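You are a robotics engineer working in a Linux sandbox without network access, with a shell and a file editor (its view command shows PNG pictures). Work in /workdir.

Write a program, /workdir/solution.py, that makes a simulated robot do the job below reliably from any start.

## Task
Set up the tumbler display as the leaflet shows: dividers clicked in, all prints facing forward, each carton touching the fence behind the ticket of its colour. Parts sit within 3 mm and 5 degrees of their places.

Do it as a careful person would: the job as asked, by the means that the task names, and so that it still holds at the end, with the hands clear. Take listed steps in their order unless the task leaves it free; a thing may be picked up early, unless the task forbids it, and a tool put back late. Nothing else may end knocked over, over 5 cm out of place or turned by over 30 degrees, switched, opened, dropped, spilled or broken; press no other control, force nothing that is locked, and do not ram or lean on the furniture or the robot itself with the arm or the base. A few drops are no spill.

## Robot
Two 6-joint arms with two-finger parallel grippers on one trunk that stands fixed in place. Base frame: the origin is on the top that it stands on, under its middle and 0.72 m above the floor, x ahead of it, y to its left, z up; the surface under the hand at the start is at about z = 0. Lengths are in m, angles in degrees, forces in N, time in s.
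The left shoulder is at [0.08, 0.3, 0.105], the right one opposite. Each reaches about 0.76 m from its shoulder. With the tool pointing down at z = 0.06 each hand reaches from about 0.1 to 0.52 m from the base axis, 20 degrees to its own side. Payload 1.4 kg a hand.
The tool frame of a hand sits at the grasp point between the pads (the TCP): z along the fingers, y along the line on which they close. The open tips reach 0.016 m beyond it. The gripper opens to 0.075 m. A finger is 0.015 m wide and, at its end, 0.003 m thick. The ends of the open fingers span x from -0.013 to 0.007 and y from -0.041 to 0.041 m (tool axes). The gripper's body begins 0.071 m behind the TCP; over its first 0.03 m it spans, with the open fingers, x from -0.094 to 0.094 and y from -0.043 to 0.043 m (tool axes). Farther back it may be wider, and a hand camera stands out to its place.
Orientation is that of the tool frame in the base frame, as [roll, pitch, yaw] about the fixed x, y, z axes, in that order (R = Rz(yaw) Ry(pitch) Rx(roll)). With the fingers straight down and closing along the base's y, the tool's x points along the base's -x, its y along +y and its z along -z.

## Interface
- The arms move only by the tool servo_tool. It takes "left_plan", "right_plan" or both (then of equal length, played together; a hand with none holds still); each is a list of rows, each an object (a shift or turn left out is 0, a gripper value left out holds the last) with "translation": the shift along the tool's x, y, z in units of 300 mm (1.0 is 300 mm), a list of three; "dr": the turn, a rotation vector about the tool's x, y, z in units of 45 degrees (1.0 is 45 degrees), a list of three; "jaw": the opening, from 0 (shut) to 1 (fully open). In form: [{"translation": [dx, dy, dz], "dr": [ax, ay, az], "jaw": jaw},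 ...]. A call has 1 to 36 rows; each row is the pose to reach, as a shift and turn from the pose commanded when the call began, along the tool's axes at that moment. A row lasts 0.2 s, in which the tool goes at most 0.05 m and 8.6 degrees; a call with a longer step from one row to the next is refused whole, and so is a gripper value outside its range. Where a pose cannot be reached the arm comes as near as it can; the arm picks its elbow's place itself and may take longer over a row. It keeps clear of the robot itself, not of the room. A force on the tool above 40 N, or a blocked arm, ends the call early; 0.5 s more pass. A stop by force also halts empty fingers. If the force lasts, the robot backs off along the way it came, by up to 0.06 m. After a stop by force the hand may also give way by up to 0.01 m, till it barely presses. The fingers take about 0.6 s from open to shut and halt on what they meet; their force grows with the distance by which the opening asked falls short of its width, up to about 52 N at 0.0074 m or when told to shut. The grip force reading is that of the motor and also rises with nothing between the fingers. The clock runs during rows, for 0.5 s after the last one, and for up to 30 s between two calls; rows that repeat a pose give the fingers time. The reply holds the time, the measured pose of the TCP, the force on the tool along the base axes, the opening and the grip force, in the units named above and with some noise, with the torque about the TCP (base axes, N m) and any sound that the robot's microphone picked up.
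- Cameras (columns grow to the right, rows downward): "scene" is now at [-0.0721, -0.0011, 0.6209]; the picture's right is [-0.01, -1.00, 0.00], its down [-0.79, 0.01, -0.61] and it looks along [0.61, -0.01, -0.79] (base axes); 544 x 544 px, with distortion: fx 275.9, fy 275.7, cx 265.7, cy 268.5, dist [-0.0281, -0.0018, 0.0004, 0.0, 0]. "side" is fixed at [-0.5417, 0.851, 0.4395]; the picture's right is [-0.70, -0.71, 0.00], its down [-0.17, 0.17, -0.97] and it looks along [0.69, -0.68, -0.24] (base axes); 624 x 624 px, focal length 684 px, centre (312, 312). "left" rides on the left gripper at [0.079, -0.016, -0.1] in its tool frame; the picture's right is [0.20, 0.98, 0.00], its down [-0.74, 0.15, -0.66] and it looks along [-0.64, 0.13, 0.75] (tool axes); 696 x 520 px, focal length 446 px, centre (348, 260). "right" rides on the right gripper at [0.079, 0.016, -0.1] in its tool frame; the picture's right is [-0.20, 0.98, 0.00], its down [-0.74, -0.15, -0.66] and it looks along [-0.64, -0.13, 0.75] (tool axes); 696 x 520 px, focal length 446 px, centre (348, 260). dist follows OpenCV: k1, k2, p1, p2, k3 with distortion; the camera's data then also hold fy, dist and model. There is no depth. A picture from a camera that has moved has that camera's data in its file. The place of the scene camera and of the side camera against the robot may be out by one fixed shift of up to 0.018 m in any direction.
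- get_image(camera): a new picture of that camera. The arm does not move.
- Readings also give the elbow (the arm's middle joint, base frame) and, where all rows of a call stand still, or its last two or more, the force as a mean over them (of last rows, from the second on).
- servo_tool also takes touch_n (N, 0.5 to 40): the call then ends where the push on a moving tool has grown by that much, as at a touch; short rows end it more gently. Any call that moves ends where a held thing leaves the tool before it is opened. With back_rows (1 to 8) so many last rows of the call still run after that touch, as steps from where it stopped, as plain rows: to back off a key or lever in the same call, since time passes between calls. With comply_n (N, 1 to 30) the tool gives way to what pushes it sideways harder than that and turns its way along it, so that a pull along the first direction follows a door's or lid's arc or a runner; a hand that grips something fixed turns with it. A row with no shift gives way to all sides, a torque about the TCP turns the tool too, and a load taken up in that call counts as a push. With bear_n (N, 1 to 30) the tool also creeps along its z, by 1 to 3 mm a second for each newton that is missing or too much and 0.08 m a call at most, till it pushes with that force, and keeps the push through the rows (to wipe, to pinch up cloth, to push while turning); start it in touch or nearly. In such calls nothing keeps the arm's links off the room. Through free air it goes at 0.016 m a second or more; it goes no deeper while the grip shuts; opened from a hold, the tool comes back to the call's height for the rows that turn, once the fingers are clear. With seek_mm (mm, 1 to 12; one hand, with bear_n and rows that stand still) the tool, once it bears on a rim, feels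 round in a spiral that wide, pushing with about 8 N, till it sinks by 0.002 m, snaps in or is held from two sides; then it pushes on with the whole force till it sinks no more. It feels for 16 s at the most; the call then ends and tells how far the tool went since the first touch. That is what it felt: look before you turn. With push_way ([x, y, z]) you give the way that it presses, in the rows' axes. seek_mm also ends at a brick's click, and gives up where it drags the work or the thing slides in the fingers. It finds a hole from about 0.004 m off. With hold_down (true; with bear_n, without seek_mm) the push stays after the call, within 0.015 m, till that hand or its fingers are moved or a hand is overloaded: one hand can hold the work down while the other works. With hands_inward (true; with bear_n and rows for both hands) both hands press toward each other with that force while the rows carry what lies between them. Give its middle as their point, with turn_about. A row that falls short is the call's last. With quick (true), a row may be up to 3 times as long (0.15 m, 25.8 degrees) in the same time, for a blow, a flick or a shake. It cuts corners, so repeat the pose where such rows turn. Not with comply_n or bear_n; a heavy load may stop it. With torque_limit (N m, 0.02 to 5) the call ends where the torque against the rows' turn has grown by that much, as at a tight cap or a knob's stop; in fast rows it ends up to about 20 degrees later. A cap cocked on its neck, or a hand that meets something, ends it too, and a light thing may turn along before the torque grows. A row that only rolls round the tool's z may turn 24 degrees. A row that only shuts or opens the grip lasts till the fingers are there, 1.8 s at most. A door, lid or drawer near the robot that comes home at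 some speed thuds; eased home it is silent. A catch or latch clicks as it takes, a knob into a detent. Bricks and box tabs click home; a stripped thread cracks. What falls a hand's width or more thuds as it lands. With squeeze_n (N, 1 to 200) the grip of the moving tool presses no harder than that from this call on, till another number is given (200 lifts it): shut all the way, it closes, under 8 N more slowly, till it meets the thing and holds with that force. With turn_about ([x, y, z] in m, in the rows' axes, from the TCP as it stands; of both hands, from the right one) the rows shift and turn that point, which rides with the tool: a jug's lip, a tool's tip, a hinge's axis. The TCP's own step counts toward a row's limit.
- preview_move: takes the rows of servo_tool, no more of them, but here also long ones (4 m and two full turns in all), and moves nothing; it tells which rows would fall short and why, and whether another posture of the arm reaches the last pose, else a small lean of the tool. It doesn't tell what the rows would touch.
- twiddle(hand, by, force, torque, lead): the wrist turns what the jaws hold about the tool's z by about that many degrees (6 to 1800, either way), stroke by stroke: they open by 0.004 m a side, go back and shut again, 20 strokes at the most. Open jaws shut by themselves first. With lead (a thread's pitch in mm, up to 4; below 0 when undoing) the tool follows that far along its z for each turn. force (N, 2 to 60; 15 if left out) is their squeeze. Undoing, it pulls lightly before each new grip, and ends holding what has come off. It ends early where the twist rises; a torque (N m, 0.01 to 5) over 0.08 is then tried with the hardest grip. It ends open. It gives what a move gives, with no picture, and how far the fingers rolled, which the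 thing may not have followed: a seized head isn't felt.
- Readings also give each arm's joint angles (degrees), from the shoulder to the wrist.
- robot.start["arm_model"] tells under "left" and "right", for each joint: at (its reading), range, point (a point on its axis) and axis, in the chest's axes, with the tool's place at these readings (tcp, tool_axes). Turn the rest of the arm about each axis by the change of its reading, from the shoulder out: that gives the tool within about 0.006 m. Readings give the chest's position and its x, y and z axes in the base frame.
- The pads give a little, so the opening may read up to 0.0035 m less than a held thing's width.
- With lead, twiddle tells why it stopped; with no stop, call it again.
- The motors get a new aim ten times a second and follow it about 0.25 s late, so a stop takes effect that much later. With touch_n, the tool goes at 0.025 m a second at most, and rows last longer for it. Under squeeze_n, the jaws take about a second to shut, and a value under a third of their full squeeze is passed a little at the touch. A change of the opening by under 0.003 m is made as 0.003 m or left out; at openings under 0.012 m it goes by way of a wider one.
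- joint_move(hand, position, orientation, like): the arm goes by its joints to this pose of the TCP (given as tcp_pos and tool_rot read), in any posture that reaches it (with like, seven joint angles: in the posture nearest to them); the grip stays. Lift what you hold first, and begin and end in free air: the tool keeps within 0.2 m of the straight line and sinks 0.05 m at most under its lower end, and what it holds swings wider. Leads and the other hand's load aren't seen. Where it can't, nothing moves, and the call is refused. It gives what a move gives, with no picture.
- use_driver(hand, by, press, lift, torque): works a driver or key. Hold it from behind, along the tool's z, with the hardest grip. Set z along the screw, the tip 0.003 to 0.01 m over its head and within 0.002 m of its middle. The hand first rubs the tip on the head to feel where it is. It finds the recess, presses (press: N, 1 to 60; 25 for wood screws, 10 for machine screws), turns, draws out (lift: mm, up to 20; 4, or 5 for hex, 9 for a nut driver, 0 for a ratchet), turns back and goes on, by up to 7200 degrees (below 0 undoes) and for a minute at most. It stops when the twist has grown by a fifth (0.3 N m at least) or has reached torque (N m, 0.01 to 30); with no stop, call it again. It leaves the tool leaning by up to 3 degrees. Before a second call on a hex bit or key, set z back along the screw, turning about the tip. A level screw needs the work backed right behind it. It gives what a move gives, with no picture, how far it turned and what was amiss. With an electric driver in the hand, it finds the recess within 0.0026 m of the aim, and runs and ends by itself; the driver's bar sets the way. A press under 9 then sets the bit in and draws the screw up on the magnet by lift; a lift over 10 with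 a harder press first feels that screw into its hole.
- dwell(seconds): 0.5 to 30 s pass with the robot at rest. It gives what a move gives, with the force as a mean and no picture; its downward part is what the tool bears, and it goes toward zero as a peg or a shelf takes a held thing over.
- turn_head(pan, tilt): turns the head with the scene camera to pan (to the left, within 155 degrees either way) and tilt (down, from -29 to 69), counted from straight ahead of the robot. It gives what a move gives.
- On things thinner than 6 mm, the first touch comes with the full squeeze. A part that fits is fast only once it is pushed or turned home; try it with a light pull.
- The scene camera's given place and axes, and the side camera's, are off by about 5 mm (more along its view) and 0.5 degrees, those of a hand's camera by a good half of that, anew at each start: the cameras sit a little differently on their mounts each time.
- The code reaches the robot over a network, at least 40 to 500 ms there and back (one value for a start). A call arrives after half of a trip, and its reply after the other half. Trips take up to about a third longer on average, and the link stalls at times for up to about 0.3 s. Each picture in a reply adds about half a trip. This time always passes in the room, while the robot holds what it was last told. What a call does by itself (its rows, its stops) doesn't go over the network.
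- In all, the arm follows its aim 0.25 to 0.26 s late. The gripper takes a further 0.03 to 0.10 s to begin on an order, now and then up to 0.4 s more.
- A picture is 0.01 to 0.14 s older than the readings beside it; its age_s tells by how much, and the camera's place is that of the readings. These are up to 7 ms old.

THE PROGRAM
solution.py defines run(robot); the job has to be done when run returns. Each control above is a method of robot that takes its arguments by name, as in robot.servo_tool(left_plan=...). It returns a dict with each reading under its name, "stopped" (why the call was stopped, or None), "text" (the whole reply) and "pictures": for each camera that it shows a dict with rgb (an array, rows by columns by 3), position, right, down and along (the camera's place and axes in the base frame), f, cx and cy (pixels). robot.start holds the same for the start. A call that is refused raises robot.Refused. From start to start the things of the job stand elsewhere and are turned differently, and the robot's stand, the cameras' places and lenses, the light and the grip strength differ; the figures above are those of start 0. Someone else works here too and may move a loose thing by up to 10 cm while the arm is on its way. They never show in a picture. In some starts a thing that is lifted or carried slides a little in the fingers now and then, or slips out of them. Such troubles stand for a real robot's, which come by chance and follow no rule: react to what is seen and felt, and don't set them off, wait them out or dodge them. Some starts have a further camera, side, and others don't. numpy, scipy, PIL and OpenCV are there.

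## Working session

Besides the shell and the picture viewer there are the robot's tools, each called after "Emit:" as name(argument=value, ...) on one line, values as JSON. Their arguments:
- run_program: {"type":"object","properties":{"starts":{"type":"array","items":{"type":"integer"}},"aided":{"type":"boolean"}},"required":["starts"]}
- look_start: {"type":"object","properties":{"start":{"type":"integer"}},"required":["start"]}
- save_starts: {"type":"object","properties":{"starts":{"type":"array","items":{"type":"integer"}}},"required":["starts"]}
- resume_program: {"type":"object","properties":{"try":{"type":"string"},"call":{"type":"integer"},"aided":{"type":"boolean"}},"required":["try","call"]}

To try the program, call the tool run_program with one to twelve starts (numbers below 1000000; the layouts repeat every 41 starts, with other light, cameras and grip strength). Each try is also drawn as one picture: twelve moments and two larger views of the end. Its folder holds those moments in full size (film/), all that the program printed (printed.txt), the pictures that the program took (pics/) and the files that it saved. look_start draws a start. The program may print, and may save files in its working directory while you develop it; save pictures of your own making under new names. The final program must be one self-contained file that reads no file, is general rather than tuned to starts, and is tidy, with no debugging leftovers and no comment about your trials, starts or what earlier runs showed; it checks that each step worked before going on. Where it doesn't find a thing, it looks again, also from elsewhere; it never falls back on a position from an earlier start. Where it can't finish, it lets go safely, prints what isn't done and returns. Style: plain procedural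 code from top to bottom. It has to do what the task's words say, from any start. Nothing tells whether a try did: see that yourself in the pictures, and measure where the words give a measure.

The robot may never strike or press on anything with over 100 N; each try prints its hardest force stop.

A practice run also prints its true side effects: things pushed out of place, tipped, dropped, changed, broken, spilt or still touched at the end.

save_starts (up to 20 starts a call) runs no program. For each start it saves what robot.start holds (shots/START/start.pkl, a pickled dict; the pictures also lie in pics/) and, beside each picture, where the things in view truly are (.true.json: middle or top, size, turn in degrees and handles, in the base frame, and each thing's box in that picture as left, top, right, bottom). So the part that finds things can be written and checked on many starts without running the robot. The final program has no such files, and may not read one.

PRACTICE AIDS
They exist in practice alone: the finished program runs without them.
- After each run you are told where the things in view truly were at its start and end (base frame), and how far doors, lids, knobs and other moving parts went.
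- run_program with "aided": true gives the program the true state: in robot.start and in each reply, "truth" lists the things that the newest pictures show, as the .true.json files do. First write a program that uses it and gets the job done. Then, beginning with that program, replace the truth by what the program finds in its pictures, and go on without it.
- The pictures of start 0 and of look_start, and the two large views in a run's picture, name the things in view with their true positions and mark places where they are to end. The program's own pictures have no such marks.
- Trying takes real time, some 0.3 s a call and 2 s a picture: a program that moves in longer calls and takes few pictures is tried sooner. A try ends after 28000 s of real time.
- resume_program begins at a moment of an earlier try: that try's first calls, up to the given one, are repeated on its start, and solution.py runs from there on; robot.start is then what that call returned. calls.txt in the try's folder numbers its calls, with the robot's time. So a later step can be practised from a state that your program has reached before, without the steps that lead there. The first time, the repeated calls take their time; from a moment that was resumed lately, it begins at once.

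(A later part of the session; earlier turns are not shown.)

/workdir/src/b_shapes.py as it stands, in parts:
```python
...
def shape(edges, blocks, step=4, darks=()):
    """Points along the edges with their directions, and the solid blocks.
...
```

Emit:
run_program(starts=[205,206,207,208,209,220], aided=true)

```text
start 205: the program ran to its end; ended at 727 s after 430 calls; force stops 3, the hardest at 48 N; side effects: none; picture: runs/026_start205/film.png
truly, at the start (base frame, m): display deck middle [0.279, 0.031, 0.019], turned -168.0 degrees; front fence middle [0.438, 0.3, 0.023], turned -90.0 degrees; header board middle [0.484, 0.3, 0.1], turned -90.0 degrees; little tumbler carton middle [0.463, -0.308, 0.063], turned 82.0 degrees; yellow price ticket middle [0.27, -0.28, 0.024], turned -90.0 degrees; little tumbler carton middle [0.423, -0.399, 0.063], turned -14.0 degrees; pink price ticket middle [0.27, -0.342, 0.024], turned -90.0 degrees; little tumbler carton middle [0.424, -0.199, 0.063], turned -18.0 degrees; blue price ticket middle [0.27, -0.218, 0.024], turned -90.0 degrees; lane divider middle [0.31, 0.33, 0.034], turned -90.0 degrees; lane divider middle [0.31, 0.29, 0.034], turned -90.0 degrees; lane divider middle [0.31, 0.25, 0.034], turned -90.0 degrees; lane divider middle [0.31, 0.21, 0.034], turned -90.0 degrees; leaflet middle [0.696, -0.102, 0.133], turned -87.0 degrees
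truly, at the end (base frame, m): display deck middle [0.32, 0.029, 0.019], turned -147.0 degrees; front fence middle [0.265, 0.116, 0.009], turned -147.0 degrees; header board middle [0.36, -0.033, 0.102], turned -147.0 degrees; little tumbler carton middle [0.476, -0.34, 0.063], turned 94.0 degrees; yellow price ticket middle [0.27, -0.28, 0.024], turned -90.0 degrees; little tumbler carton middle [0.424, -0.401, 0.063], turned -17.0 degrees; pink price ticket middle [0.27, -0.342, 0.024], turned -90.0 degrees; little tumbler carton middle [0.455, -0.285, 0.063], turned 4.0 degrees; blue price ticket middle [0.27, -0.218, 0.024], turned -90.0 degrees; lane divider middle [0.241, -0.032, 0.036], turned -147.0 degrees; lane divider middle [0.296, 0.004, 0.036], turned -147.0 degrees; lane divider middle [0.352, 0.04, 0.036], turned -147.0 degrees; lane divider middle [0.407, 0.077, 0.036], turned -147.0 degrees

start 206: the program ran to its end; ended at 1055 s after 663 calls; force stops 0; side effects: none; picture: runs/026_start206/film.png
truly, at the start (base frame, m): display deck middle [0.335, -0.071, 0.019], turned -161.0 degrees; front fence middle [0.388, 0.2, 0.023], turned -90.0 degrees; header board middle [0.434, 0.2, 0.1], turned -90.0 degrees; little tumbler carton middle [0.461, -0.337, 0.063], turned 72.0 degrees; yellow price ticket middle [0.22, -0.38, 0.024], turned -90.0 degrees; little tumbler carton middle [0.437, -0.45, 0.063], turned -19.0 degrees; pink price ticket middle [0.22, -0.442, 0.024], turned -90.0 degrees; little tumbler carton middle [0.34, -0.303, 0.063], turned 85.0 degrees; blue price ticket middle [0.22, -0.318, 0.024], turned -90.0 degrees; lane divider middle [0.26, 0.23, 0.034], turned -90.0 degrees; lane divider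 middle [0.26, 0.19, 0.034], turned -90.0 degrees; lane divider middle [0.26, 0.15, 0.034], turned -90.0 degrees; lane divider middle [0.26, 0.11, 0.034], turned -90.0 degrees; leaflet middle [0.634, -0.163, 0.133], turned -87.0 degrees; tumbler shipping case middle [0.65, 0.41, 0.068], turned -87.0 degrees
truly, at the end (base frame, m): display deck middle [0.301, -0.07, 0.019], turned -105.0 degrees; front fence middle [0.251, -0.057, 0.025], turned -105.0 degrees; header board middle [0.371, -0.088, 0.102], turned -105.0 degrees; little tumbler carton middle [0.296, -0.001, 0.081], turned -105.0 degrees; yellow price ticket middle [0.247, 0.013, 0.026], turned -105.0 degrees; little tumbler carton middle [0.279, -0.065, 0.081], turned -105.0 degrees; pink price ticket middle [0.228, -0.051, 0.026], turned -105.0 degrees; little tumbler carton middle [0.262, -0.128, 0.081], turned -105.0 degrees; blue price ticket middle [0.211, -0.114, 0.026], turned -105.0 degrees; lane divider middle [0.284, -0.167, 0.036], turned -105.0 degrees; lane divider middle [0.301, -0.103, 0.036], turned -104.0 degrees; lane divider middle [0.318, -0.04, 0.036], turned -105.0 degrees; lane divider middle [0.335, 0.024, 0.036], turned -105.0 degrees

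start 207: the program ran to its end; ended at 1446 s after 964 calls; force stops 2, the hardest at 40 N; side effects: none; picture: runs/026_start207/film.png
truly, at the start (base frame, m): display deck middle [0.265, -0.278, 0.019], turned 15.0 degrees; front fence middle [0.388, 0.0, 0.023], turned -90.0 degrees; header board middle [0.434, 0.0, 0.1], turned -90.0 degrees; little tumbler carton middle [0.432, -0.626, 0.063], turned 94.0 degrees; yellow price ticket middle [0.22, -0.58, 0.024], turned -90.0 degrees; little tumbler carton middle [0.308, -0.586, 0.063], turned 119.0 degrees; pink price ticket middle [0.22, -0.642, 0.024], turned -90.0 degrees; little tumbler carton middle [0.301, -0.452, 0.063], turned 121.0 degrees; blue price ticket middle [0.22, -0.518, 0.024], turned -90.0 degrees; lane divider middle [0.26, 0.03, 0.034], turned -90.0 degrees; lane divider middle [0.26, -0.01, 0.034], turned -90.0 degrees; lane divider middle [0.26, -0.05, 0.034], turned -90.0 degrees; lane divider middle [0.26, -0.09, 0.034], turned -90.0 degrees; leaflet middle [0.573, -0.355, 0.133], turned -82.0 degrees; tumbler shipping case middle [0.65, 0.21, 0.068], turned -87.0 degrees
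truly, at the end (base frame, m): display deck middle [0.295, -0.296, 0.019], turned -2.0 degrees; front fence middle [0.294, -0.35, 0.025], turned -2.0 degrees; header board middle [0.298, -0.227, 0.102], turned -2.0 degrees; little tumbler carton middle [0.231, -0.317, 0.081], turned -1.0 degrees; yellow price ticket middle [0.227, -0.369, 0.026], turned -2.0 degrees; little tumbler carton middle [0.296, -0.316, 0.081], turned 3.0 degrees; pink price ticket middle [0.221, -0.641, 0.029], turned -90.0 degrees; little tumbler carton middle [0.361, -0.31, 0.081], turned 4.0 degrees; blue price ticket middle [0.22, -0.518, 0.024], turned -90.0 degrees; lane divider middle [0.197, -0.285, 0.036], turned -1.0 degrees; lane divider middle [0.263, -0.287, 0.036], turned -1.0 degrees; lane divider middle [0.394, -0.292, 0.036], turned -2.0 degrees; lane divider middle [0.328, -0.29, 0.036], turned -1.0 degrees

start 208: the program ran to its end; ended at 436 s after 253 calls; force stops 0; side effects: none; picture: runs/026_start208/film.png
truly, at the start (base frame, m): display deck middle [0.311, -0.156, 0.019], turned -84.0 degrees; front fence middle [0.338, 0.15, 0.023], turned -90.0 degrees; header board middle [0.384, 0.15, 0.1], turned -90.0 degrees; little tumbler carton middle [0.415, -0.436, 0.063], turned 83.0 degrees; yellow price ticket middle [0.17, -0.43, 0.024], turned -90.0 degrees; little tumbler carton middle [0.282, -0.507, 0.063], turned 37.0 degrees; pink price ticket middle [0.17, -0.492, 0.024], turned -90.0 degrees; little tumbler carton middle [0.321, -0.35, 0.063], turned 23.0 degrees; blue price ticket middle [0.17, -0.368, 0.024], turned -90.0 degrees; lane divider middle [0.21, 0.18, 0.034], turned -90.0 degrees; lane divider middle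 [0.21, 0.14, 0.034], turned -90.0 degrees; lane divider middle [0.21, 0.1, 0.034], turned -90.0 degrees; lane divider middle [0.21, 0.06, 0.034], turned -90.0 degrees; tumbler shipping case middle [0.6, 0.36, 0.068], turned -87.0 degrees; leaflet middle [0.558, -0.138, 0.133], turned -98.0 degrees
truly, at the end (base frame, m): display deck middle [0.281, -0.13, 0.019], turned -128.0 degrees; front fence middle [0.338, 0.15, 0.023], turned -90.0 degrees; header board middle [0.473, 0.141, 0.073], turned -82.0 degrees; little tumbler carton middle [0.415, -0.436, 0.063], turned 83.0 degrees; yellow price ticket middle [0.17, -0.43, 0.024], turned -90.0 degrees; little tumbler carton middle [0.282, -0.507, 0.063], turned 37.0 degrees; pink price ticket middle [0.17, -0.492, 0.024], turned -90.0 degrees; little tumbler carton middle [0.222, -0.589, 0.063], turned -90.0 degrees; blue price ticket middle [0.17, -0.368, 0.024], turned -90.0 degrees; lane divider middle [0.21, 0.18, 0.034], turned -90.0 degrees; lane divider middle [0.21, 0.14, 0.034], turned -90.0 degrees; lane divider middle [0.21, 0.1, 0.034], turned -90.0 degrees; lane divider middle [0.21, 0.06, 0.034], turned -90.0 degrees

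start 209: the program ran to its end; ended at 1030 s after 540 calls; force stops 0; side effects: none; picture: runs/026_start209/film.png
truly, at the start (base frame, m): display deck middle [0.234, -0.127, 0.019], turned 163.0 degrees; front fence middle [0.338, 0.15, 0.023], turned -90.0 degrees; header board middle [0.384, 0.15, 0.1], turned -90.0 degrees; little tumbler carton middle [0.305, -0.434, 0.063], turned 102.0 degrees; yellow price ticket middle [0.17, -0.43, 0.024], turned -90.0 degrees; little tumbler carton middle [0.394, -0.466, 0.063], turned 38.0 degrees; pink price ticket middle [0.17, -0.492, 0.024], turned -90.0 degrees; little tumbler carton middle [0.232, -0.312, 0.063], turned 113.0 degrees; blue price ticket middle [0.17, -0.368, 0.024], turned -90.0 degrees; lane divider middle [0.21, 0.18, 0.034], turned -90.0 degrees; lane divider middle [0.21, 0.14, 0.034], turned -90.0 degrees; lane divider middle [0.21, 0.1, 0.034], turned -90.0 degrees; lane divider middle [0.21, 0.06, 0.034], turned -90.0 degrees; tumbler shipping case middle [0.6, 0.36, 0.068], turned -87.0 degrees; leaflet middle [0.517, -0.132, 0.133], turned -86.0 degrees
truly, at the end (base frame, m): display deck middle [0.255, -0.111, 0.019], turned 175.0 degrees; front fence middle [0.26, -0.058, 0.025], turned -5.0 degrees; header board middle [0.248, -0.181, 0.102], turned 175.0 degrees; little tumbler carton middle [0.323, -0.095, 0.081], turned 174.0 degrees; yellow price ticket middle [0.327, -0.041, 0.026], turned 175.0 degrees; little tumbler carton middle [0.258, -0.088, 0.081], turned 175.0 degrees; pink price ticket middle [0.262, -0.037, 0.026], turned 175.0 degrees; little tumbler carton middle [0.192, -0.083, 0.081], turned 175.0 degrees; blue price ticket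 middle [0.196, -0.031, 0.026], turned 175.0 degrees; lane divider middle [0.221, -0.116, 0.036], turned 175.0 degrees; lane divider middle [0.287, -0.122, 0.036], turned 175.0 degrees; lane divider middle [0.353, -0.128, 0.036], turned 175.0 degrees; lane divider middle [0.156, -0.11, 0.036], turned 175.0 degrees

start 220: the program ran to its end; ended at 2434 s after 1603 calls; force stops 0; side effects: none; picture: runs/026_start220/film.png
truly, at the start (base frame, m): display deck middle [0.302, -0.273, 0.019], turned -21.0 degrees; front fence middle [0.388, 0.05, 0.023], turned -90.0 degrees; header board middle [0.434, 0.05, 0.1], turned -90.0 degrees; little tumbler carton middle [0.402, -0.576, 0.063], turned 49.0 degrees; yellow price ticket middle [0.22, -0.53, 0.024], turned -90.0 degrees; little tumbler carton middle [0.297, -0.543, 0.063], turned 66.0 degrees; pink price ticket middle [0.22, -0.592, 0.024], turned -90.0 degrees; little tumbler carton middle [0.374, -0.448, 0.063], turned 92.0 degrees; blue price ticket middle [0.22, -0.468, 0.024], turned -90.0 degrees; lane divider middle [0.26, 0.08, 0.034], turned -90.0 degrees; lane divider middle [0.26, 0.04, 0.034], turned -90.0 degrees; lane divider middle [0.26, 0.0, 0.034], turned -90.0 degrees; lane divider middle [0.26, -0.04, 0.034], turned -90.0 degrees; leaflet middle [0.6, -0.411, 0.133], turned -90.0 degrees; tumbler shipping case middle [0.65, 0.26, 0.068], turned -87.0 degrees
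truly, at the end (base frame, m): display deck middle [0.262, -0.183, 0.019], turned -5.0 degrees; front fence middle [0.257, -0.236, 0.025], turned 175.0 degrees; header board middle [0.268, -0.114, 0.102], turned -5.0 degrees; little tumbler carton middle [0.192, -0.2, 0.081], turned -4.0 degrees; yellow price ticket middle [0.19, -0.254, 0.026], turned -5.0 degrees; little tumbler carton middle [0.258, -0.205, 0.081], turned -3.0 degrees; pink price ticket middle [0.255, -0.259, 0.026], turned -5.0 degrees; little tumbler carton middle [0.323, -0.207, 0.081], turned -4.0 degrees; blue price ticket middle [0.413, -0.317, 0.002], turned -3.0 degrees; lane divider middle [0.361, -0.183, 0.036], turned -5.0 degrees; lane divider middle [0.295, -0.178, 0.036], turned -4.0 degrees; lane divider middle [0.229, -0.173, 0.036], turned -5.0 degrees; lane divider middle [0.164, -0.167, 0.036], turned -5.0 degrees
```

```bash
cd /workdir; cat > dev/sm.sh <<'E'
# summary of troubles and the end state of each try of a run
for d in /workdir/runs/$1_*; do echo "== $(basename $d) $(grep -c '^DONE' $d/out.txt) done; slid fits $(grep -c '~ ok' $d/out.txt)"; grep -n '^RAISE\|^CRASH\|^Not done' $d/out.txt | sed 's/ @ .* \([a-z_]* [a-z_]*\) call/ @ \1/' | cut -c1-${2:-130} | head -${3:-8}; python3 /workdir/dev/endchk.py $d; done
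E
cat > dev/endchk.py <<'E'
import sys,re
bad=[];n=0
for l in open(sys.argv[1]+'/out.txt'):
    m=re.match(r'END (.*) \[(.*)\] tilt (\d+) yaw (-?\d+)',l)
    if not m: continue
    name=m[1]; x,y,z=map(float,m[2].split()); t=int(m[3]); w=int(m[4])
    if 'header' in name: G=(0,72,102);per=360
    elif 'fence' in name: G=(0,-52,25);per=180
    elif 'divider' in name: G=(min((-99,-33,33,99),key=lambda a:abs(a-x)),8,36);per=180;w-=90
    elif 'carton' in name: G=(min((-66,0,66),key=lambda a:abs(a-x)),-22.5,81);per=360
    elif 'ticket' in name: G=({'y':-66,'p':0,'b':66}[name[0]],-75,26);per=360
    else: continue
    n+=1; d=(x-G[0],y-G[1],z-G[2]); w=(w+per/2)%per-per/2; r=sum(a*a for a in d)**.5
    if r>2.4 or t>=4 or abs(w)>=4: bad.append('%s%s(%.1f,%.1f,%.1f t%d w%d)'%('!' if r>3.3 or t>5 or abs(w)>5 else '',name.split()[-1],*d,t,w))
print('  END',n,'seen;',' '.join(bad))
E
bash dev/sm.sh 026
```

```text
== 026_start205 6 done; slid fits 10
107:RAISE 1 a pose is out of reach @ let_go glide 87
184:RAISE 2 with the header: the arm did not get there @ insert put 124
534:RAISE 3 the fence does not go home @ set_in insert 313
622:RAISE 4 the fence does not go home @ set_in insert 356
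711:RAISE 5 no hand can bring the yellow carton to its place @ do_step fetch 399
726:RAISE 6 no hand can bring the yellow carton to its place @ do_step fetch 403
740:RAISE 7 no hand can bring the yellow carton to its place @ do_step fetch 406
754:RAISE 8 no hand can bring the yellow carton to its place @ do_step fetch 409
  END 12 seen; !fence(-1.3,-50.9,-16.0 t63 w0) !carton(4.1,416.9,-18.0 t0 w-119) !ticket(276.2,306.9,-2.0 t0 w57) !carton(81.0,439.8,-18.0 t0 w130) !ticket(244.0,358.9,-2.0 t0 w57) !carton(-8.2,359.4,-18.0 t0 w151) !ticket(110.5,254.9,-2.0 t0 w57)
== 026_start206 12 done; slid fits 0
817:RAISE 1 the ticket 3 is not where it was @ close_on lose 553
  END 12 seen; ticket(-0.2,1.4,0.0 t5 w0) ticket(0.5,-0.4,0.0 t5 w0) ticket(-0.2,-0.5,0.0 t5 w0)
== 026_start207 10 done; slid fits 8
214:RAISE 1 the deck is not where it was @ close_on lose 192
1104:RAISE 2 the ticket 2 does not find its slot @ insert_ticket find_slot 813
1172:RAISE 3 the ticket 2 does not find its slot @ insert_ticket find_slot 848
1239:RAISE 4 the ticket 2 does not find its slot @ insert_ticket find_slot 882
1309:RAISE 5 the ticket 2 is not where it was @ measure lose 923
1334:RAISE 6 the ticket 2 is not where it was @ close_on lose 937
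1351:RAISE 7 the ticket 2 is not where it was @ close_on lose 944
1368:RAISE 8 the ticket 2 is not where it was @ close_on lose 951
  END 12 seen; fence(0.9,-2.0,0.0 t5 w0) board(0.6,-2.9,0.0 t2 w0) carton(2.8,-0.7,0.0 t0 w1) carton(1.7,2.5,0.0 t0 w5) !ticket(-61.9,-272.4,3.0 t15 w-88) !carton(0.4,10.8,0.0 t0 w6) !ticket(-133.2,-149.5,-2.0 t0 w-88)
== 026_start208 0 done; slid fits 1
154:RAISE 1 the header does not go home @ set_in insert 89
232:RAISE 2 the header does not go home @ set_in insert 125
310:RAISE 3 the header does not go home @ set_in insert 161
384:RAISE 4 the header is not where it was @ close_on lose 197
411:RAISE 5 the header is not where it was @ close_on lose 207
438:RAISE 6 the header is not where it was @ close_on lose 217
461:RAISE 7 the header is not where it was @ close_on lose 225
494:RAISE 8 no hand can bring the header to its place @ do_step fetch 249
  END 12 seen; !fence(-255.7,-75.5,-2.0 t0 w38) !board(-331.8,-87.5,-29.0 t41 w46) !carton(92.6,316.5,-18.0 t0 w-149) !ticket(370.7,172.2,-2.0 t0 w38) !carton(230.5,255.4,-18.0 t0 w165) !ticket(353.6,210.4,-2.0 t0 w38) !carton(332.0,258.6,-18.0 t0 w38) !ticket(189.9,134.1,-2.0 t0 w38) !divider(-101.6,-254.8,-2.0 t0 w38) !divider(-70.1,-230.2,-2.0 t0 w38) !divider(-38.5,-205.6,-2.0 t0 w38) !divider(-7.0,-180.9,-2.0 t0 w38)
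== 026_start209 12 done; slid fits 5
796:RAISE 1 the ticket 1 is not where it was @ close_on lose 470
833:RAISE 2 with the ticket 1: the arm did not get there @ find_slot put 492
  END 12 seen; fence(-0.4,-1.2,0.0 t5 w0)
== 026_start220 11 done; slid fits 6
444:RAISE 1 the fence does not go home @ set_in insert 275
507:RAISE 2 the fence does not go home @ set_in insert 303
575:RAISE 3 the fence does not sit right @ insert release 336
855:RAISE 4 the blue carton does not sit right @ shelve release 527
1040:RAISE 5 the ticket 3 does not find its slot @ insert_ticket find_slot 632
1209:RAISE 6 the ticket 1 is not where it was @ measure lose 730
1740:RAISE 7 no hand can bring the ticket 1 to its place @ do_step fetch 1298
1998:RAISE 8 the ticket 1 is not where it was @ close_on lose 1573
  END 12 seen; fence(-0.4,-1.2,0.0 t5 w0) board(-0.0,-2.7,0.0 t2 w0) ticket(0.5,-2.0,0.0 t5 w0) ticket(-0.3,-1.3,0.0 t5 w0) !carton(-3.1,3.9,0.0 t0 w1) !ticket(96.1,-45.3,-24.0 t90 w2)
```

```bash
cd /workdir; awk '/PLAN header/{c++} c==1' runs/026_start208/out.txt | grep -v 'travel\|watch' | cut -c1-150 | sed -n '1,62p'
```

```text
PLAN header 0 0.94375 right [0.0 0.0 160.0 | -161.4 0.0 79.6]
    v28 right header rack ok 0.89/77 z=2.3 [-1.9 1.4 2.2 | -0.8 0.1 -0.5]
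    v28 right header ok 0.90/76 z=0.3 [-0.5 -0.1 0.1 | -0.1 0.0 -0.0]
    v29 right header rack ok 0.96/69 z=2.1 [-2.8 -2.5 0.1 | -0.1 0.2 0.2]
    v29 right header ok 0.96/69 z=0.5 [-0.4 0.1 0.1 | 0.0 0.1 0.0]
  gripped 0.0031 [0.1 -0.1 -1.2 | -0.2 0.1 0.1]
    v30 right header ok 0.95/42 z=0.7 [0.3 0.1 -0.0 | -0.0 0.2 -0.1]
  ways [40.8 34.5 45.7 38.2] 1 -1
    v31 left  deck ok 0.89/659 z=1.3 [0.1 2.6 -6.7 | 0.5 0.9 -1.0]
    v32 scene deck ok 0.84/748 z=0.8 [-0.0 0.0 0.0 | 0.0 0.0 -0.2]
    v33 right deck MISS 0.00/0 z=0.0 [0.0 0.0 0.0 | -0.0 -0.0 0.0]
    v34 left  header ok 0.86/182 z=2.2 [-4.9 -2.7 4.5 | -1.2 -0.1 0.3]
    v35 scene header ok 0.91/195 z=1.2 [0.3 0.4 -0.1 | -0.2 0.2 -0.1]
    v36 right header ok 0.94/41 z=0.6 [0.5 0.4 -0.0 | 0.1 -0.1 -0.0]
  offset [-6.8 0.1 64.8 | 3.7 3.3 0.4] sd [0.4 0.5 0.6 | 0.2 0.2 0.2] [array([-0.4, -0.6, -0.3])]
  TRUE header in deck [-2.2 63.0 174.0] believed [-1.2 65.1 172.5] tilt 5 yaw 2 [0.073, 0.275]
    v37 left  deck ok 0.88/655 z=0.6 [-0.0 0.2 -0.2 | 0.0 -0.0 -0.0]
    v38 scene deck ok 0.75/737 z=0.4 [-0.0 -0.1 0.0 | -0.0 -0.0 -0.1]
    v39 right deck MISS 0.00/0 z=0.0 [0.0 0.0 0.0 | -0.0 -0.0 0.0]
    v40 left  header ok 0.85/181 z=1.2 [0.5 2.2 -0.3 | 0.2 -0.1 -0.0]
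    v41 scene header ok 0.90/191 z=0.5 [-0.0 0.1 -0.1 | -0.1 0.1 -0.0]
    v42 right header ok 0.93/42 z=0.5 [-0.2 0.0 0.0 | 0.1 0.0 -0.1]
  offset [-3.9 3.7 36.7 | 5.3 3.5 0.0] sd [0.4 0.5 0.6 | 0.2 0.2 0.2] [array([ 0.8, -0.7,  2. ])]
  TRUE header in deck [1.5 64.6 146.0] believed [2.1 66.6 144.5] tilt 6 yaw 1 [0.045, 0.248]
    v43 left  deck ok 0.89/465 z=0.5 [-0.1 0.1 -0.1 | 0.0 0.0 -0.0]
    v44 scene deck ok 0.83/538 z=0.4 [-0.0 0.0 0.0 | 0.0 -0.0 -0.1]
    v45 right deck MISS 0.00/0 z=0.0 [0.0 0.0 0.0 | -0.0 0.0 0.0]
    v46 left  header ok 0.88/182 z=0.9 [-0.3 -0.1 -0.8 | -0.1 0.1 0.3]
    v47 scene header ok 0.89/222 z=0.8 [-0.4 -0.3 0.1 | -0.1 0.1 0.1]
    v48 right header ok 0.90/42 z=0.9 [0.2 0.3 -0.1 | 0.1 -0.1 -0.1]
  offset [28.5 -12.8 14.5 | 2.7 -1.2 -1.2] sd [0.4 0.5 0.6 | 0.2 0.2 0.2] [array([-0.9,  1.2, -3.1])]
  TRUE header in deck [25.9 54.5 117.0] believed [26.6 57.0 114.3] tilt 2 yaw 0 [0.02, 0.213]
    v49 left  deck ok 0.89/446 z=0.3 [-0.0 0.0 -0.1 | 0.0 0.0 0.0]
    v50 scene deck ok 0.82/537 z=0.3 [0.0 -0.0 0.0 | 0.0 -0.0 -0.0]
    v51 right deck MISS 0.00/0 z=0.0 [0.0 0.0 0.0 | 0.0 -0.0 -0.0]
    v52 scene header ok 0.90/174 z=0.7 [0.8 0.6 0.4 | -0.0 -0.0 -0.1]
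    v53 right header ok 0.92/41 z=1.0 [1.0 -0.0 -0.2 | 0.0 -0.4 0.1]
    v54 left  header ok 0.81/125 z=1.5 [0.9 -1.6 0.1 | -0.4 -0.3 -0.1]
  offset [1.6 -6.9 8.1 | -1.3 -0.1 -0.2] sd [0.4 0.8 1.1 | 0.3 0.2 0.3] [array([-0.3, -1.7,  7.8])]
  TRUE header in deck [0.9 65.4 113.0] believed [1.4 67.1 110.0] tilt 1 yaw 0 [0.018, 0.208]
  press 5 [-0.0 -5.3 6.7 | -0.8 0.6 -0.3] [-3.5 -0.6  9.4] []
    v55 left  deck ok 0.89/446 z=0.9 [-0.1 -0.1 -0.2 | -0.0 0.0 0.0]
    v56 scene deck ok 0.83/537 z=0.3 [0.0 -0.0 0.0 | 0.0 -0.0 -0.0]
    v57 right deck MISS 0.00/0 z=0.0 [0.0 0.0 0.0 | -0.0 -0.0 0.0]
    v58 scene header ok 0.91/173 z=0.5 [-0.4 0.1 0.6 | 0.0 -0.1 0.0]
    v59 right header ok 0.92/40 z=1.2 [1.6 0.2 -0.2 | 0.1 -0.5 -0.1]
    v60 left  header ok 0.78/124 z=0.9 [0.4 -0.8 -0.1 | -0.3 -0.2 -0.1]
  offset [0.8 -6.5 7.8 | -1.0 0.0 -0.4] sd [0.4 0.8 1.1 | 0.3 0.2 0.2] [array([-3.5, -0.6,  9.4])]
  TRUE header in deck [0.1 64.8 113.0] believed [0.9 67.1 109.8] tilt 1 yaw 0 [0.018, 0.208]
  press 10 [0.3 -6.1 4.7 | -1.1 0.3 -0.4] [-1.  -0.6 14.9] []
    v61 left  deck ok 0.89/447 z=0.4 [-0.0 0.0 -0.1 | 0.0 0.0 0.0]
    v62 scene deck ok 0.83/537 z=0.3 [0.0 -0.0 0.0 | 0.0 -0.0 -0.0]
    v63 right deck MISS 0.00/0 z=0.0 [0.0 0.0 -0.0 | -0.0 0.0 -0.0]
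    v64 scene header ok 0.90/171 z=0.8 [-0.4 0.3 1.2 | 0.0 0.0 0.0]
    v65 right header ok 0.90/41 z=1.2 [1.4 0.2 -0.2 | 0.1 -0.5 -0.1]
    v66 left  header ok 0.81/124 z=0.6 [0.4 -0.5 0.1 | -0.1 -0.1 -0.0]
  offset [1.0 -6.8 6.4 | -1.3 -0.1 -0.4] sd [0.3 0.8 1.1 | 0.3 0.2 0.2] [array([-1. , -0.6, 14.9])]
  TRUE header in deck [0.1 64.8 113.0] believed [0.8 67.3 108.4] tilt 1 yaw 0 [0.018, 0.208]
  press 15 [3.1 -8.4 3.5 | -1.4 -0.3 -0.4] [-1.5  0.5 19.8] []
    v67 left  deck ok 0.89/442 z=0.4 [-0.0 0.0 -0.0 | 0.0 0.0 0.0]
    v68 scene deck ok 0.83/538 z=0.2 [0.0 -0.0 0.0 | 0.0 -0.0 -0.0]
    v69 right deck MISS 0.00/0 z=0.0 [0.0 0.0 0.0 | 0.0 0.0 -0.0]
```

```bash
cd /workdir; F='^  offset\|TRUE\|press\|RAISE\|ways\|gripped\|PLAN\|DONE\|stopped\|~ ok'; S='s/ sd \[[^]]*\]//; s/array//; s/in deck //; s/\[0\.[0-9]*, 0\.[0-9]*\]$//'; echo "$F" > dev/F; echo "$S" > dev/S; awk '/PLAN fence/{c++} c==1' runs/026_start205/out.txt | grep "$F" | sed "$S" | cut -c1-130 | head -52; echo; awk '/PLAN fence/{c++} c==1' runs/026_start220/out.txt | grep "$F" | sed "$S" | cut -c1-130 | head -24
```

```text
PLAN fence 0 0.8598110419223094 left [0.0 0.0 34.0 | -180.0 0.0 0.0]
  gripped 0.0022 [0.5 0.1 -0.6 | -0.0 0.1 0.0]
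  ways [0.0 12.2 1.1 16.1] 1 1
  offset [-9.2 -0.5 37.1 | -5.4 2.9 0.4] [([0.2, 1. , 0.1])]
  TRUE fence [11.2 -52.6 68.0] believed [8.2 -52.7 67.4] tilt 6 yaw -179 
  offset [-5.0 -1.7 17.6 | -5.6 2.4 -0.2] [([-0.8, -1.5,  1.2])]
  TRUE fence [7.6 -52.6 48.0] believed [4.1 -52.7 46.8] tilt 6 yaw 180 
  offset [3.0 0.0 3.8 | -6.1 2.1 -0.2] [([-4.7,  2.3, -1.6])]
  TRUE fence [-0.7 -54.4 33.0] believed [-3.8 -54.5 32.5] tilt 7 yaw 180 
  offset [3.0 0.6 3.5 | -0.2 0.4 0.1] [([2.5, 2.7, 5.3])]
  TRUE fence [-0.5 -52.2 29.0] believed [-3.1 -52.6 28.5] tilt 1 yaw 180 
  press 5 [1.9 -0.7 3.3 | -0.5 0.4 0.2] [ 4.   2.5 10. ] []
  offset [3.0 0.4 3.7 | -0.5 0.2 0.1] [([ 4. ,  2.5, 10. ])]
  TRUE fence [-0.5 -52.2 29.0] believed [-3.0 -52.5 28.7] tilt 1 yaw 180 
  press 10 [1.7 -0.1 2.8 | -0.5 0.4 0.2] [ 1.4  1.9 12.3] []
  offset [2.8 0.3 3.4 | -0.7 0.4 0.2] [([ 1.4,  1.9, 12.3])]
  TRUE fence [-0.5 -52.2 29.0] believed [-2.9 -52.5 28.4] tilt 1 yaw 180 
  press 15 [1.6 -0.6 2.7 | -0.7 0.6 0.3] [ 1.7  1.5 16.7] []
  offset [2.8 0.3 3.5 | -0.7 0.3 0.2] [([ 1.7,  1.5, 16.7])]
  TRUE fence [-0.5 -52.2 29.0] believed [-2.9 -52.5 28.5] tilt 1 yaw 180 
RAISE 3 the fence does not go home @ run run persist do_step set_in insert call 313
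  ways [0.9 12.6 1.9 16.5] 1 1
  offset [4.2 -1.3 40.6 | -6.5 2.0 0.5] [([-0.5,  0.2, -0.4])]
  TRUE fence [-4.1 -52.2 69.0] believed [-4.9 -52.0 69.3] tilt 7 yaw -179 
  offset [7.3 -0.4 24.6 | -6.6 1.3 0.7] [([ 2.4, -1.5,  0.3])]
  TRUE fence [-6.9 -52.8 51.0] believed [-7.7 -52.5 51.9] tilt 7 yaw -179 
  offset [17.8 3.7 11.3 | -6.0 0.2 0.5] [([-0.5, -0.9, -1.9])]
  TRUE fence [-16.8 -57.1 36.0] believed [-17.9 -56.6 36.7] tilt 6 yaw -179 
  offset [9.4 -1.2 24.3 | -6.2 1.1 0.5] [([-1.7,  3.2, -1.7])]
  TRUE fence [-8.5 -51.7 50.0] believed [-9.8 -52.0 51.2] tilt 6 yaw -179 
  offset [17.0 3.9 12.3 | -6.0 0.1 0.6] [([-0.2, -0.6,  0.4])]
  TRUE fence [-15.4 -56.8 37.0] believed [-17.0 -56.6 37.5] tilt 6 yaw -179 
  offset [5.5 0.5 22.9 | -5.8 1.0 0.5] [([-0.7,  1.5, -1.6])]
  TRUE fence [-4.6 -53.0 49.0] believed [-5.8 -53.5 49.7] tilt 6 yaw -179 
  offset [8.8 36.1 0.6 | 0.8 2.1 0.2] [([-2.8,  2.7, -0.9])]
  TRUE fence [-8.1 -87.7 28.0] believed [-9.5 -87.5 29.3] tilt 2 yaw 180 
  offset [13.6 34.5 11.9 | 6.2 -0.6 1.1] [([-2.3,  3.8,  8.4])]
  TRUE fence [-12.3 -85.0 36.0] believed [-13.4 -84.5 36.8] tilt 6 yaw -179 
  press 5 [11.2 23.9 11.5 | 4.2 -0.9 0.8] [-1.4  5.7 10.9] []
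  offset [11.7 24.5 11.8 | 4.0 -0.7 0.9] [([-1.4,  5.7, 10.9])]
  TRUE fence [-9.9 -75.8 36.0] believed [-11.5 -75.2 36.8] tilt 4 yaw -179 
  press 10 [10.6 23.4 11.5 | 4.0 -0.6 1.0] [-0.9  2.6 15.3] []
  offset [11.5 24.2 11.9 | 3.9 -0.7 1.0] [([-0.9,  2.6, 15.3])]
  TRUE fence [-10.2 -74.5 36.0] believed [-11.3 -75.0 36.8] tilt 4 yaw -179 
  press 15 [10.5 23.1 11.2 | 3.9 -0.6 1.1] [-0.1  3.2 21.6] []
  offset [11.5 24.1 11.8 | 3.8 -0.7 1.0] [([-0.1,  3.2, 21.6])]
  TRUE fence [-10.2 -74.5 36.0] believed [-11.3 -74.9 36.8] tilt 4 yaw -179 
RAISE 4 the fence does not go home @ run run persist do_step set_in insert call 356
  ways [12.7 3.8 16.7 4.3] -1 -1
  offset [0.9 3.0 44.0 | 5.5 -0.6 -0.3] [([-0.3,  0.2,  0. ])]
  TRUE fence [1.7 -52.4 70.0] believed [0.7 -51.3 70.0] tilt 6 yaw 0 
  offset [1.3 1.7 21.8 | 5.8 -1.3 -0.7] [([0. , 0.2, 0.8])]

PLAN fence 0 0.6930133164673191 right [0.0 0.0 32.4 | -178.5 0.0 23.5]
  gripped 0.002 [-1.3 -0.2 -1.7 | 0.6 -0.6 -0.4]
  ways [11.7 16.5 16.0 18.3] -1 1
  offset [-2.3 -6.4 49.1 | -6.1 -2.2 -0.5] [([1.5, 0.3, 0.5])]
  TRUE fence [3.7 -48.0 78.0] believed [3.1 -46.9 78.1] tilt 7 yaw -180 
  offset [5.0 -4.1 17.3 | -6.3 -2.7 0.5] [([1.4, 0.2, 1.1])]
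  TRUE fence [-3.8 -52.0 46.0] believed [-4.0 -51.1 47.1] tilt 8 yaw -179 
  offset [10.9 -0.4 2.2 | -5.9 -4.8 0.1] [([-2.1,  0.4,  4.4])]
  TRUE fence [-9.5 -54.9 35.0] believed [-9.1 -54.2 35.8] tilt 8 yaw -179 
  offset [-0.1 -0.2 4.8 | -0.1 -0.1 -0.2] [([1.7, 0.1, 3.9])]
  TRUE fence [0.3 -52.5 25.0] believed [0.1 -51.8 29.8] tilt 1 yaw -180 
  press 5 [0.1 -0.0 4.1 | 0.0 0.0 -0.2] [-0.8 -1.   9.4] []
  offset [-0.2 -0.4 5.2 | -0.0 0.0 -0.1] [([-0.8, -1. ,  9.4])]
  TRUE fence [0.3 -52.5 25.0] believed [0.2 -51.6 30.2] tilt 1 yaw -180 
  press 10 [0.3 -0.0 4.7 | 0.1 0.1 -0.1] [-0.2 -1.6 15.1] []
  offset [-0.2 -0.4 5.4 | 0.0 0.0 -0.1] [([-0.2, -1.6, 15.1])]
  TRUE fence [0.3 -52.5 25.0] believed [0.2 -51.6 30.4] tilt 1 yaw -180 
  press 15 [0.1 -0.1 5.0 | 0.1 0.2 -0.1] [ 0.3 -1.5 19.5] []
  offset [-0.2 -0.5 5.5 | 0.0 0.0 -0.1] [([ 0.3, -1.5, 19.5])]
  TRUE fence [1.3 -52.3 25.0] believed [0.2 -51.5 30.5] tilt 1 yaw -180 
RAISE 1 the fence does not go home @ run run persist do_step set_in insert call 275
  ways [8.3 11.6 12.2 12.1] -1 1
  offset [6.0 -4.9 27.8 | -5.9 -3.5 0.5] [([ 0.4, -0.4,  0.9])]
  TRUE fence [-4.9 -51.2 58.0] believed [-4.7 -50.2 59.0] tilt 8 yaw -179 
```

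```bash
cd /workdir; awk '/PLAN fence/{c++} c==1' runs/026_start205/out.txt | grep -B7 -m1 'press 5' | cut -c1-120;  awk '/PLAN fence/{c++} c==1' runs/026_start220/out.txt | grep -B14 -m1 'press 5' | cut -c1-120
```

```text
  TRUE fence in deck [-0.7 -54.4 33.0] believed [-3.8 -54.5 32.5] tilt 7 yaw 180 [0.011, 0.055]
    v225 right deck ok 0.79/249 z=0.7 [-0.1 0.1 0.0 | -0.0 0.0 -0.0]
    v226 left  deck ok 0.71/153 z=2.2 [3.8 0.4 -0.6 | 0.1 -0.3 -0.3]
    v227 right fence ok 0.86/56 z=0.2 [0.1 -0.0 -0.1 | -0.0 -0.0 0.0]
    v228 left  fence ok 0.84/20 z=0.4 [-0.0 -0.1 0.3 | 0.0 -0.2 -0.0]
  offset [3.0 0.6 3.5 | -0.2 0.4 0.1] sd [1.4 0.3 0.6 | 0.4 0.5 0.2] [array([2.5, 2.7, 5.3])]
  TRUE fence in deck [-0.5 -52.2 29.0] believed [-3.1 -52.6 28.5] tilt 1 yaw 180 [0.009, 0.048]
  press 5 [1.9 -0.7 3.3 | -0.5 0.4 0.2] [ 4.   2.5 10. ] []
  offset [5.0 -4.1 17.3 | -6.3 -2.7 0.5] sd [1.3 0.3 1.0 | 0.3 0.9 0.2] [array([1.4, 0.2, 1.1])]
  TRUE fence in deck [-3.8 -52.0 46.0] believed [-4.0 -51.1 47.1] tilt 8 yaw -179 [0.024, 0.069]
    v177 left  deck ok 0.68/211 z=0.6 [-0.1 -0.1 -0.1 | -0.0 -0.0 0.0]
    v178 right deck ok 0.81/110 z=1.3 [0.7 -0.8 -0.2 | -0.2 -0.1 -0.1]
    v179 left  fence MISS 0.59/101 z=0.3 [-0.0 0.0 -0.3 | -0.0 0.2 -0.0]
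    v180 right fence ok 0.98/30 z=0.4 [0.0 0.0 0.3 | 0.0 -0.1 -0.1]
  offset [10.9 -0.4 2.2 | -5.9 -4.8 0.1] sd [1.7 0.2 1.2 | 0.3 1.2 0.3] [array([-2.1,  0.4,  4.4])]
  TRUE fence in deck [-9.5 -54.9 35.0] believed [-9.1 -54.2 35.8] tilt 8 yaw -179 [0.009, 0.061]
    v181 left  deck ok 0.71/262 z=0.5 [-0.1 -0.0 -0.1 | 0.0 -0.1 0.0]
    v182 right deck ok 0.76/84 z=1.9 [-1.5 2.4 0.2 | 0.1 0.2 0.2]
    v183 left  fence ok 0.80/77 z=2.2 [0.6 0.0 3.2 | 0.0 0.3 -0.0]
    v184 right fence ok 0.85/18 z=1.3 [-0.0 -0.4 0.4 | 0.1 -0.1 -0.1]
  offset [-0.1 -0.2 4.8 | -0.1 -0.1 -0.2] sd [0.8 0.3 0.6 | 0.4 0.5 0.3] [array([1.7, 0.1, 3.9])]
  TRUE fence in deck [0.3 -52.5 25.0] believed [0.1 -51.8 29.8] tilt 1 yaw -180 [0.007, 0.043]
  press 5 [0.1 -0.0 4.1 | 0.0 0.0 -0.2] [-0.8 -1.   9.4] []
```

```bash
cd /workdir/dev; cat > mv2.py <<'E'
import sys,cv2,numpy as np
# usage: mv2.py RUN:n[:x0,y0,x1,y1] ...
ims=[]
for a in sys.argv[1:]:
    p=a.split(':'); i=cv2.imread(f'/workdir/runs/{p[0]}/v{int(p[1]):03d}.jpg')
    if len(p)>2: x0,y0,x1,y1=map(int,p[2].split(',')); i=i[y0:y1,x0:x1]
    s=min(520/i.shape[0],696/i.shape[1]); i=cv2.resize(i,None,fx=s,fy=s,interpolation=cv2.INTER_CUBIC)
    o=np.zeros((520,696,3),'u1'); o[:i.shape[0],:i.shape[1]]=i[:520,:696]; ims.append(o)
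c=1 if len(ims)==1 else 2 if len(ims)<=4 else 3
while len(ims)%c: ims.append(ims[0]*0)
im=np.vstack([np.hstack(ims[i:i+c]) for i in range(0,len(ims),c)])
if im.shape[1]>1600: im=cv2.resize(im,None,fx=1600/im.shape[1],fy=1600/im.shape[1],interpolation=cv2.INTER_AREA)
cv2.imwrite('/workdir/pics/a.png',im)
E
python3 mv2.py 026_start205:227 026_start205:228 026_start220:183 026_start220:184
```

```text
(no output)
```

View /workdir/pics/a.png

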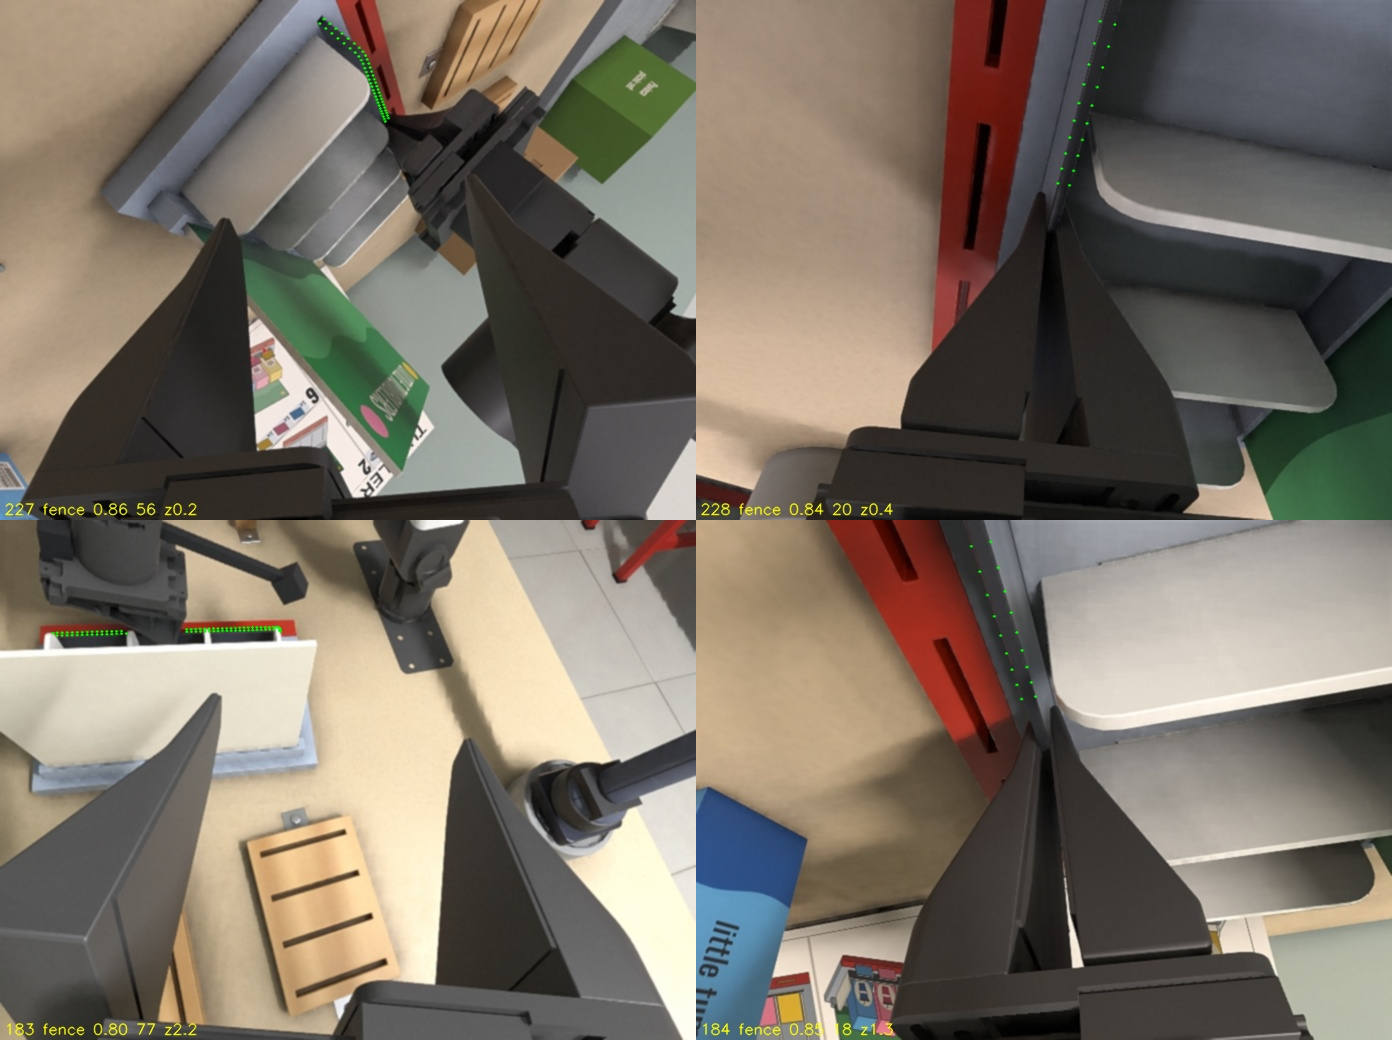

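```bash
cd /workdir; F=$(cat dev/F); S=$(cat dev/S); awk '/PLAN ticket/{c++} c==1' runs/026_start206/out.txt | grep "$F" | sed "$S" | cut -c1-120 | head -40 | paste - - | cut -c1-200; echo; awk '/PLAN ticket/{c++} c==2' runs/026_start207/out.txt | grep "$F" | sed "$S" | cut -c1-130 | head -22
```

```text
PLAN ticket 2 -66 0.8270251077715188 right [0.0 0.0 37.0 | -180.0 0.0 0.0]	  gripped 0.0021 [0.3 0.5 1.2 | 0.6 0.0 0.2]
  ways [9.4 12.4] 1 -1	  offset [-3.6 -2.6 44.2 | 17.0 7.5 1.3] [([-0.6, -0.1,  0.2])]
  TRUE ticket 2 [-67.5 -84.3 71.0] believed [-66.9 -84.1 72.2] tilt 19 yaw 3 	  offset [-4.8 1.8 16.2 | 16.9 6.9 1.1] [([-1.3,  0.5,  0.3])]
  TRUE ticket 2 [-68.8 -79.5 43.0] believed [-68.3 -79.6 44.0] tilt 19 yaw 3 	  offset [-3.7 0.4 8.0 | 17.0 8.0 1.1] [([0.6, 3.2, 2.2])]
  TRUE ticket 2 [-67.5 -80.2 35.0] believed [-66.8 -81.0 36.2] tilt 20 yaw 3 	  offset [0.5 0.2 8.3 | 16.7 0.7 0.5] [([-0.9, -1.7,  1.4])]
  TRUE ticket 2 [-65.6 -79.7 32.0] believed [-65.3 -80.3 33.4] tilt 18 yaw 1 	  stopped: None ['right hand out of reach, approached as far as the arm can: row 2 (row 2: the arm would meet the other 
  stopped: None ['right hand out of reach, approached as far as the arm can: row 4 (row 4: the arm would meet the other 	  offset [-0.1 -0.3 3.7 | 6.0 -0.5 0.1] []
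  TRUE ticket 2 [-65.4 -76.5 28.0] believed [-66.3 -77.3 29.6] tilt 7 yaw 0 	  stopped: None ['right hand out of reach, approached as far as the arm can: row 2 (row 2: the arm would meet the other 
  offset [-0.1 -0.3 3.7 | 6.1 -0.5 0.1] []	  TRUE ticket 2 [-65.4 -76.5 28.0] believed [-66.3 -77.3 29.6] tilt 7 yaw 0 
  stopped: None ['right hand out of reach, approached as far as the arm can: row 3 (row 3: the arm would meet the other 	  offset [-0.1 -0.3 3.7 | 6.1 -0.5 0.1] []
  TRUE ticket 2 [-65.4 -76.5 28.0] believed [-66.2 -77.3 29.6] tilt 7 yaw 0 	  stopped: None ['right hand out of reach, approached as far as the arm can: row 2 (row 2: the arm would meet the other 
  offset [-0.1 -0.3 3.6 | 6.1 -0.5 0.1] []	  TRUE ticket 2 [-65.4 -76.5 28.0] believed [-66.2 -77.3 29.5] tilt 7 yaw 0 
  stopped: None ['right hand out of reach, approached as far as the arm can: row 2 (row 2: the arm would meet the other 	  offset [-0.1 -0.3 3.7 | 6.1 -0.6 0.1] []
  TRUE ticket 2 [-65.4 -76.5 28.0] believed [-66.2 -77.3 29.6] tilt 7 yaw 0 	  stopped: None ['right hand out of reach, approached as far as the arm can: row 2 (row 2: the arm would meet the other 
  stopped: None ['right hand out of reach, approached as far as the arm can: row 3 (row 3: the arm would meet the other 	  offset [0.2 -0.2 0.9 | 4.3 -0.3 0.1] []
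  TRUE ticket 2 [-65.7 -75.6 26.0] believed [-66.0 -76.6 26.8] tilt 5 yaw 0 	  stopped: None ['right hand out of reach, approached as far as the arm can: row 1 (row 1: the arm would meet the other 
  stopped: None ['right hand out of reach, approached as far as the arm can: row 8 (row 8: the arm would meet the other 	  offset [0.7 -0.5 1.5 | -4.9 -0.6 0.2] []
  TRUE ticket 2 [-66.2 -73.6 26.0] believed [-65.5 -73.8 27.4] tilt 5 yaw 0 	  stopped: None ['right hand out of reach, approached as far as the arm can: row 1 (row 1: the arm would meet the other 
  offset [0.7 -0.6 1.3 | -5.4 -0.5 0.1] []	  TRUE ticket 2 [-66.2 -73.6 26.0] believed [-65.5 -73.8 27.2] tilt 5 yaw 0 
  stopped: None ['right hand out of reach, approached as far as the arm can: row 1 (row 1: the arm would meet the other 	  stopped: None ['right hand out of reach, approached as far as the arm can: ro

PLAN ticket 2 0 0.9437567563038401 right [0.0 0.0 36.2 | 0.0 172.5 0.0]
  gripped 0.002 [-1.0 -0.3 -2.6 | -0.5 -0.2 -0.1]
  ways [12.8 12.4] 1 -1
  offset [-0.8 -3.9 50.2 | 16.3 6.6 1.2] [([ 0.3, -1.1, -0.3])]
  TRUE ticket 2 [3.0 -84.9 75.0] believed [1.5 -85.0 78.0] tilt 17 yaw 2 
    v510 left  ticket 2~ ok 0.98/19 z=1.0 [9.5 -0.0 0.8 | -0.0 -3.1 0.0]
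  offset [4.0 2.3 19.6 | 17.0 3.8 0.9] [([ 0.8, -1.3,  1.8])]
  TRUE ticket 2 [-1.2 -79.1 44.0] believed [5.4 -78.9 46.2] tilt 18 yaw 2 
    v512 right ticket 2~ ok 0.96/50 z=1.1 [-9.7 0.1 0.5 | -0.0 2.8 0.0]
  offset [-13.0 0.7 9.3 | 17.3 10.6 0.9] [([-4.7, -2. ,  1.5])]
  TRUE ticket 2 [-9.2 -80.4 35.0] believed [-9.1 -80.9 38.4] tilt 20 yaw 2 
  offset [-3.0 2.8 18.3 | 16.8 6.6 1.4] [([ 1.4, -1.7,  0.7])]
  TRUE ticket 2 [0.7 -78.0 42.0] believed [-0.6 -78.7 46.0] tilt 18 yaw 2 
  offset [-1.8 0.5 10.5 | 17.3 7.2 0.8] [([-3.6,  0.1,  1.9])]
  TRUE ticket 2 [0.8 -81.0 34.0] believed [0.8 -80.8 38.4] tilt 19 yaw 2 
    v522 left  ticket 2~ ok 0.97/24 z=1.1 [10.3 -0.1 1.3 | -0.0 -3.4 0.0]
  offset [4.2 0.4 18.2 | 17.0 3.7 0.5] [([ 1.2, -0.7,  0.2])]
  TRUE ticket 2 [-1.2 -80.1 40.0] believed [5.5 -80.6 44.9] tilt 18 yaw 2 
    v524 right ticket 2~ ok 0.96/50 z=1.1 [-9.9 0.1 -0.3 | -0.0 3.1 -0.0]
  offset [-13.3 0.3 11.3 | 17.2 10.6 1.0] [([-4.1,  0. ,  3.8])]
  TRUE ticket 2 [-10.2 -81.4 36.0] believed [-9.4 -81.3 40.5] tilt 21 yaw 3 
  offset [-4.8 3.7 18.7 | 16.7 6.9 1.3] [([-1.3,  0.6, -0.2])]
```

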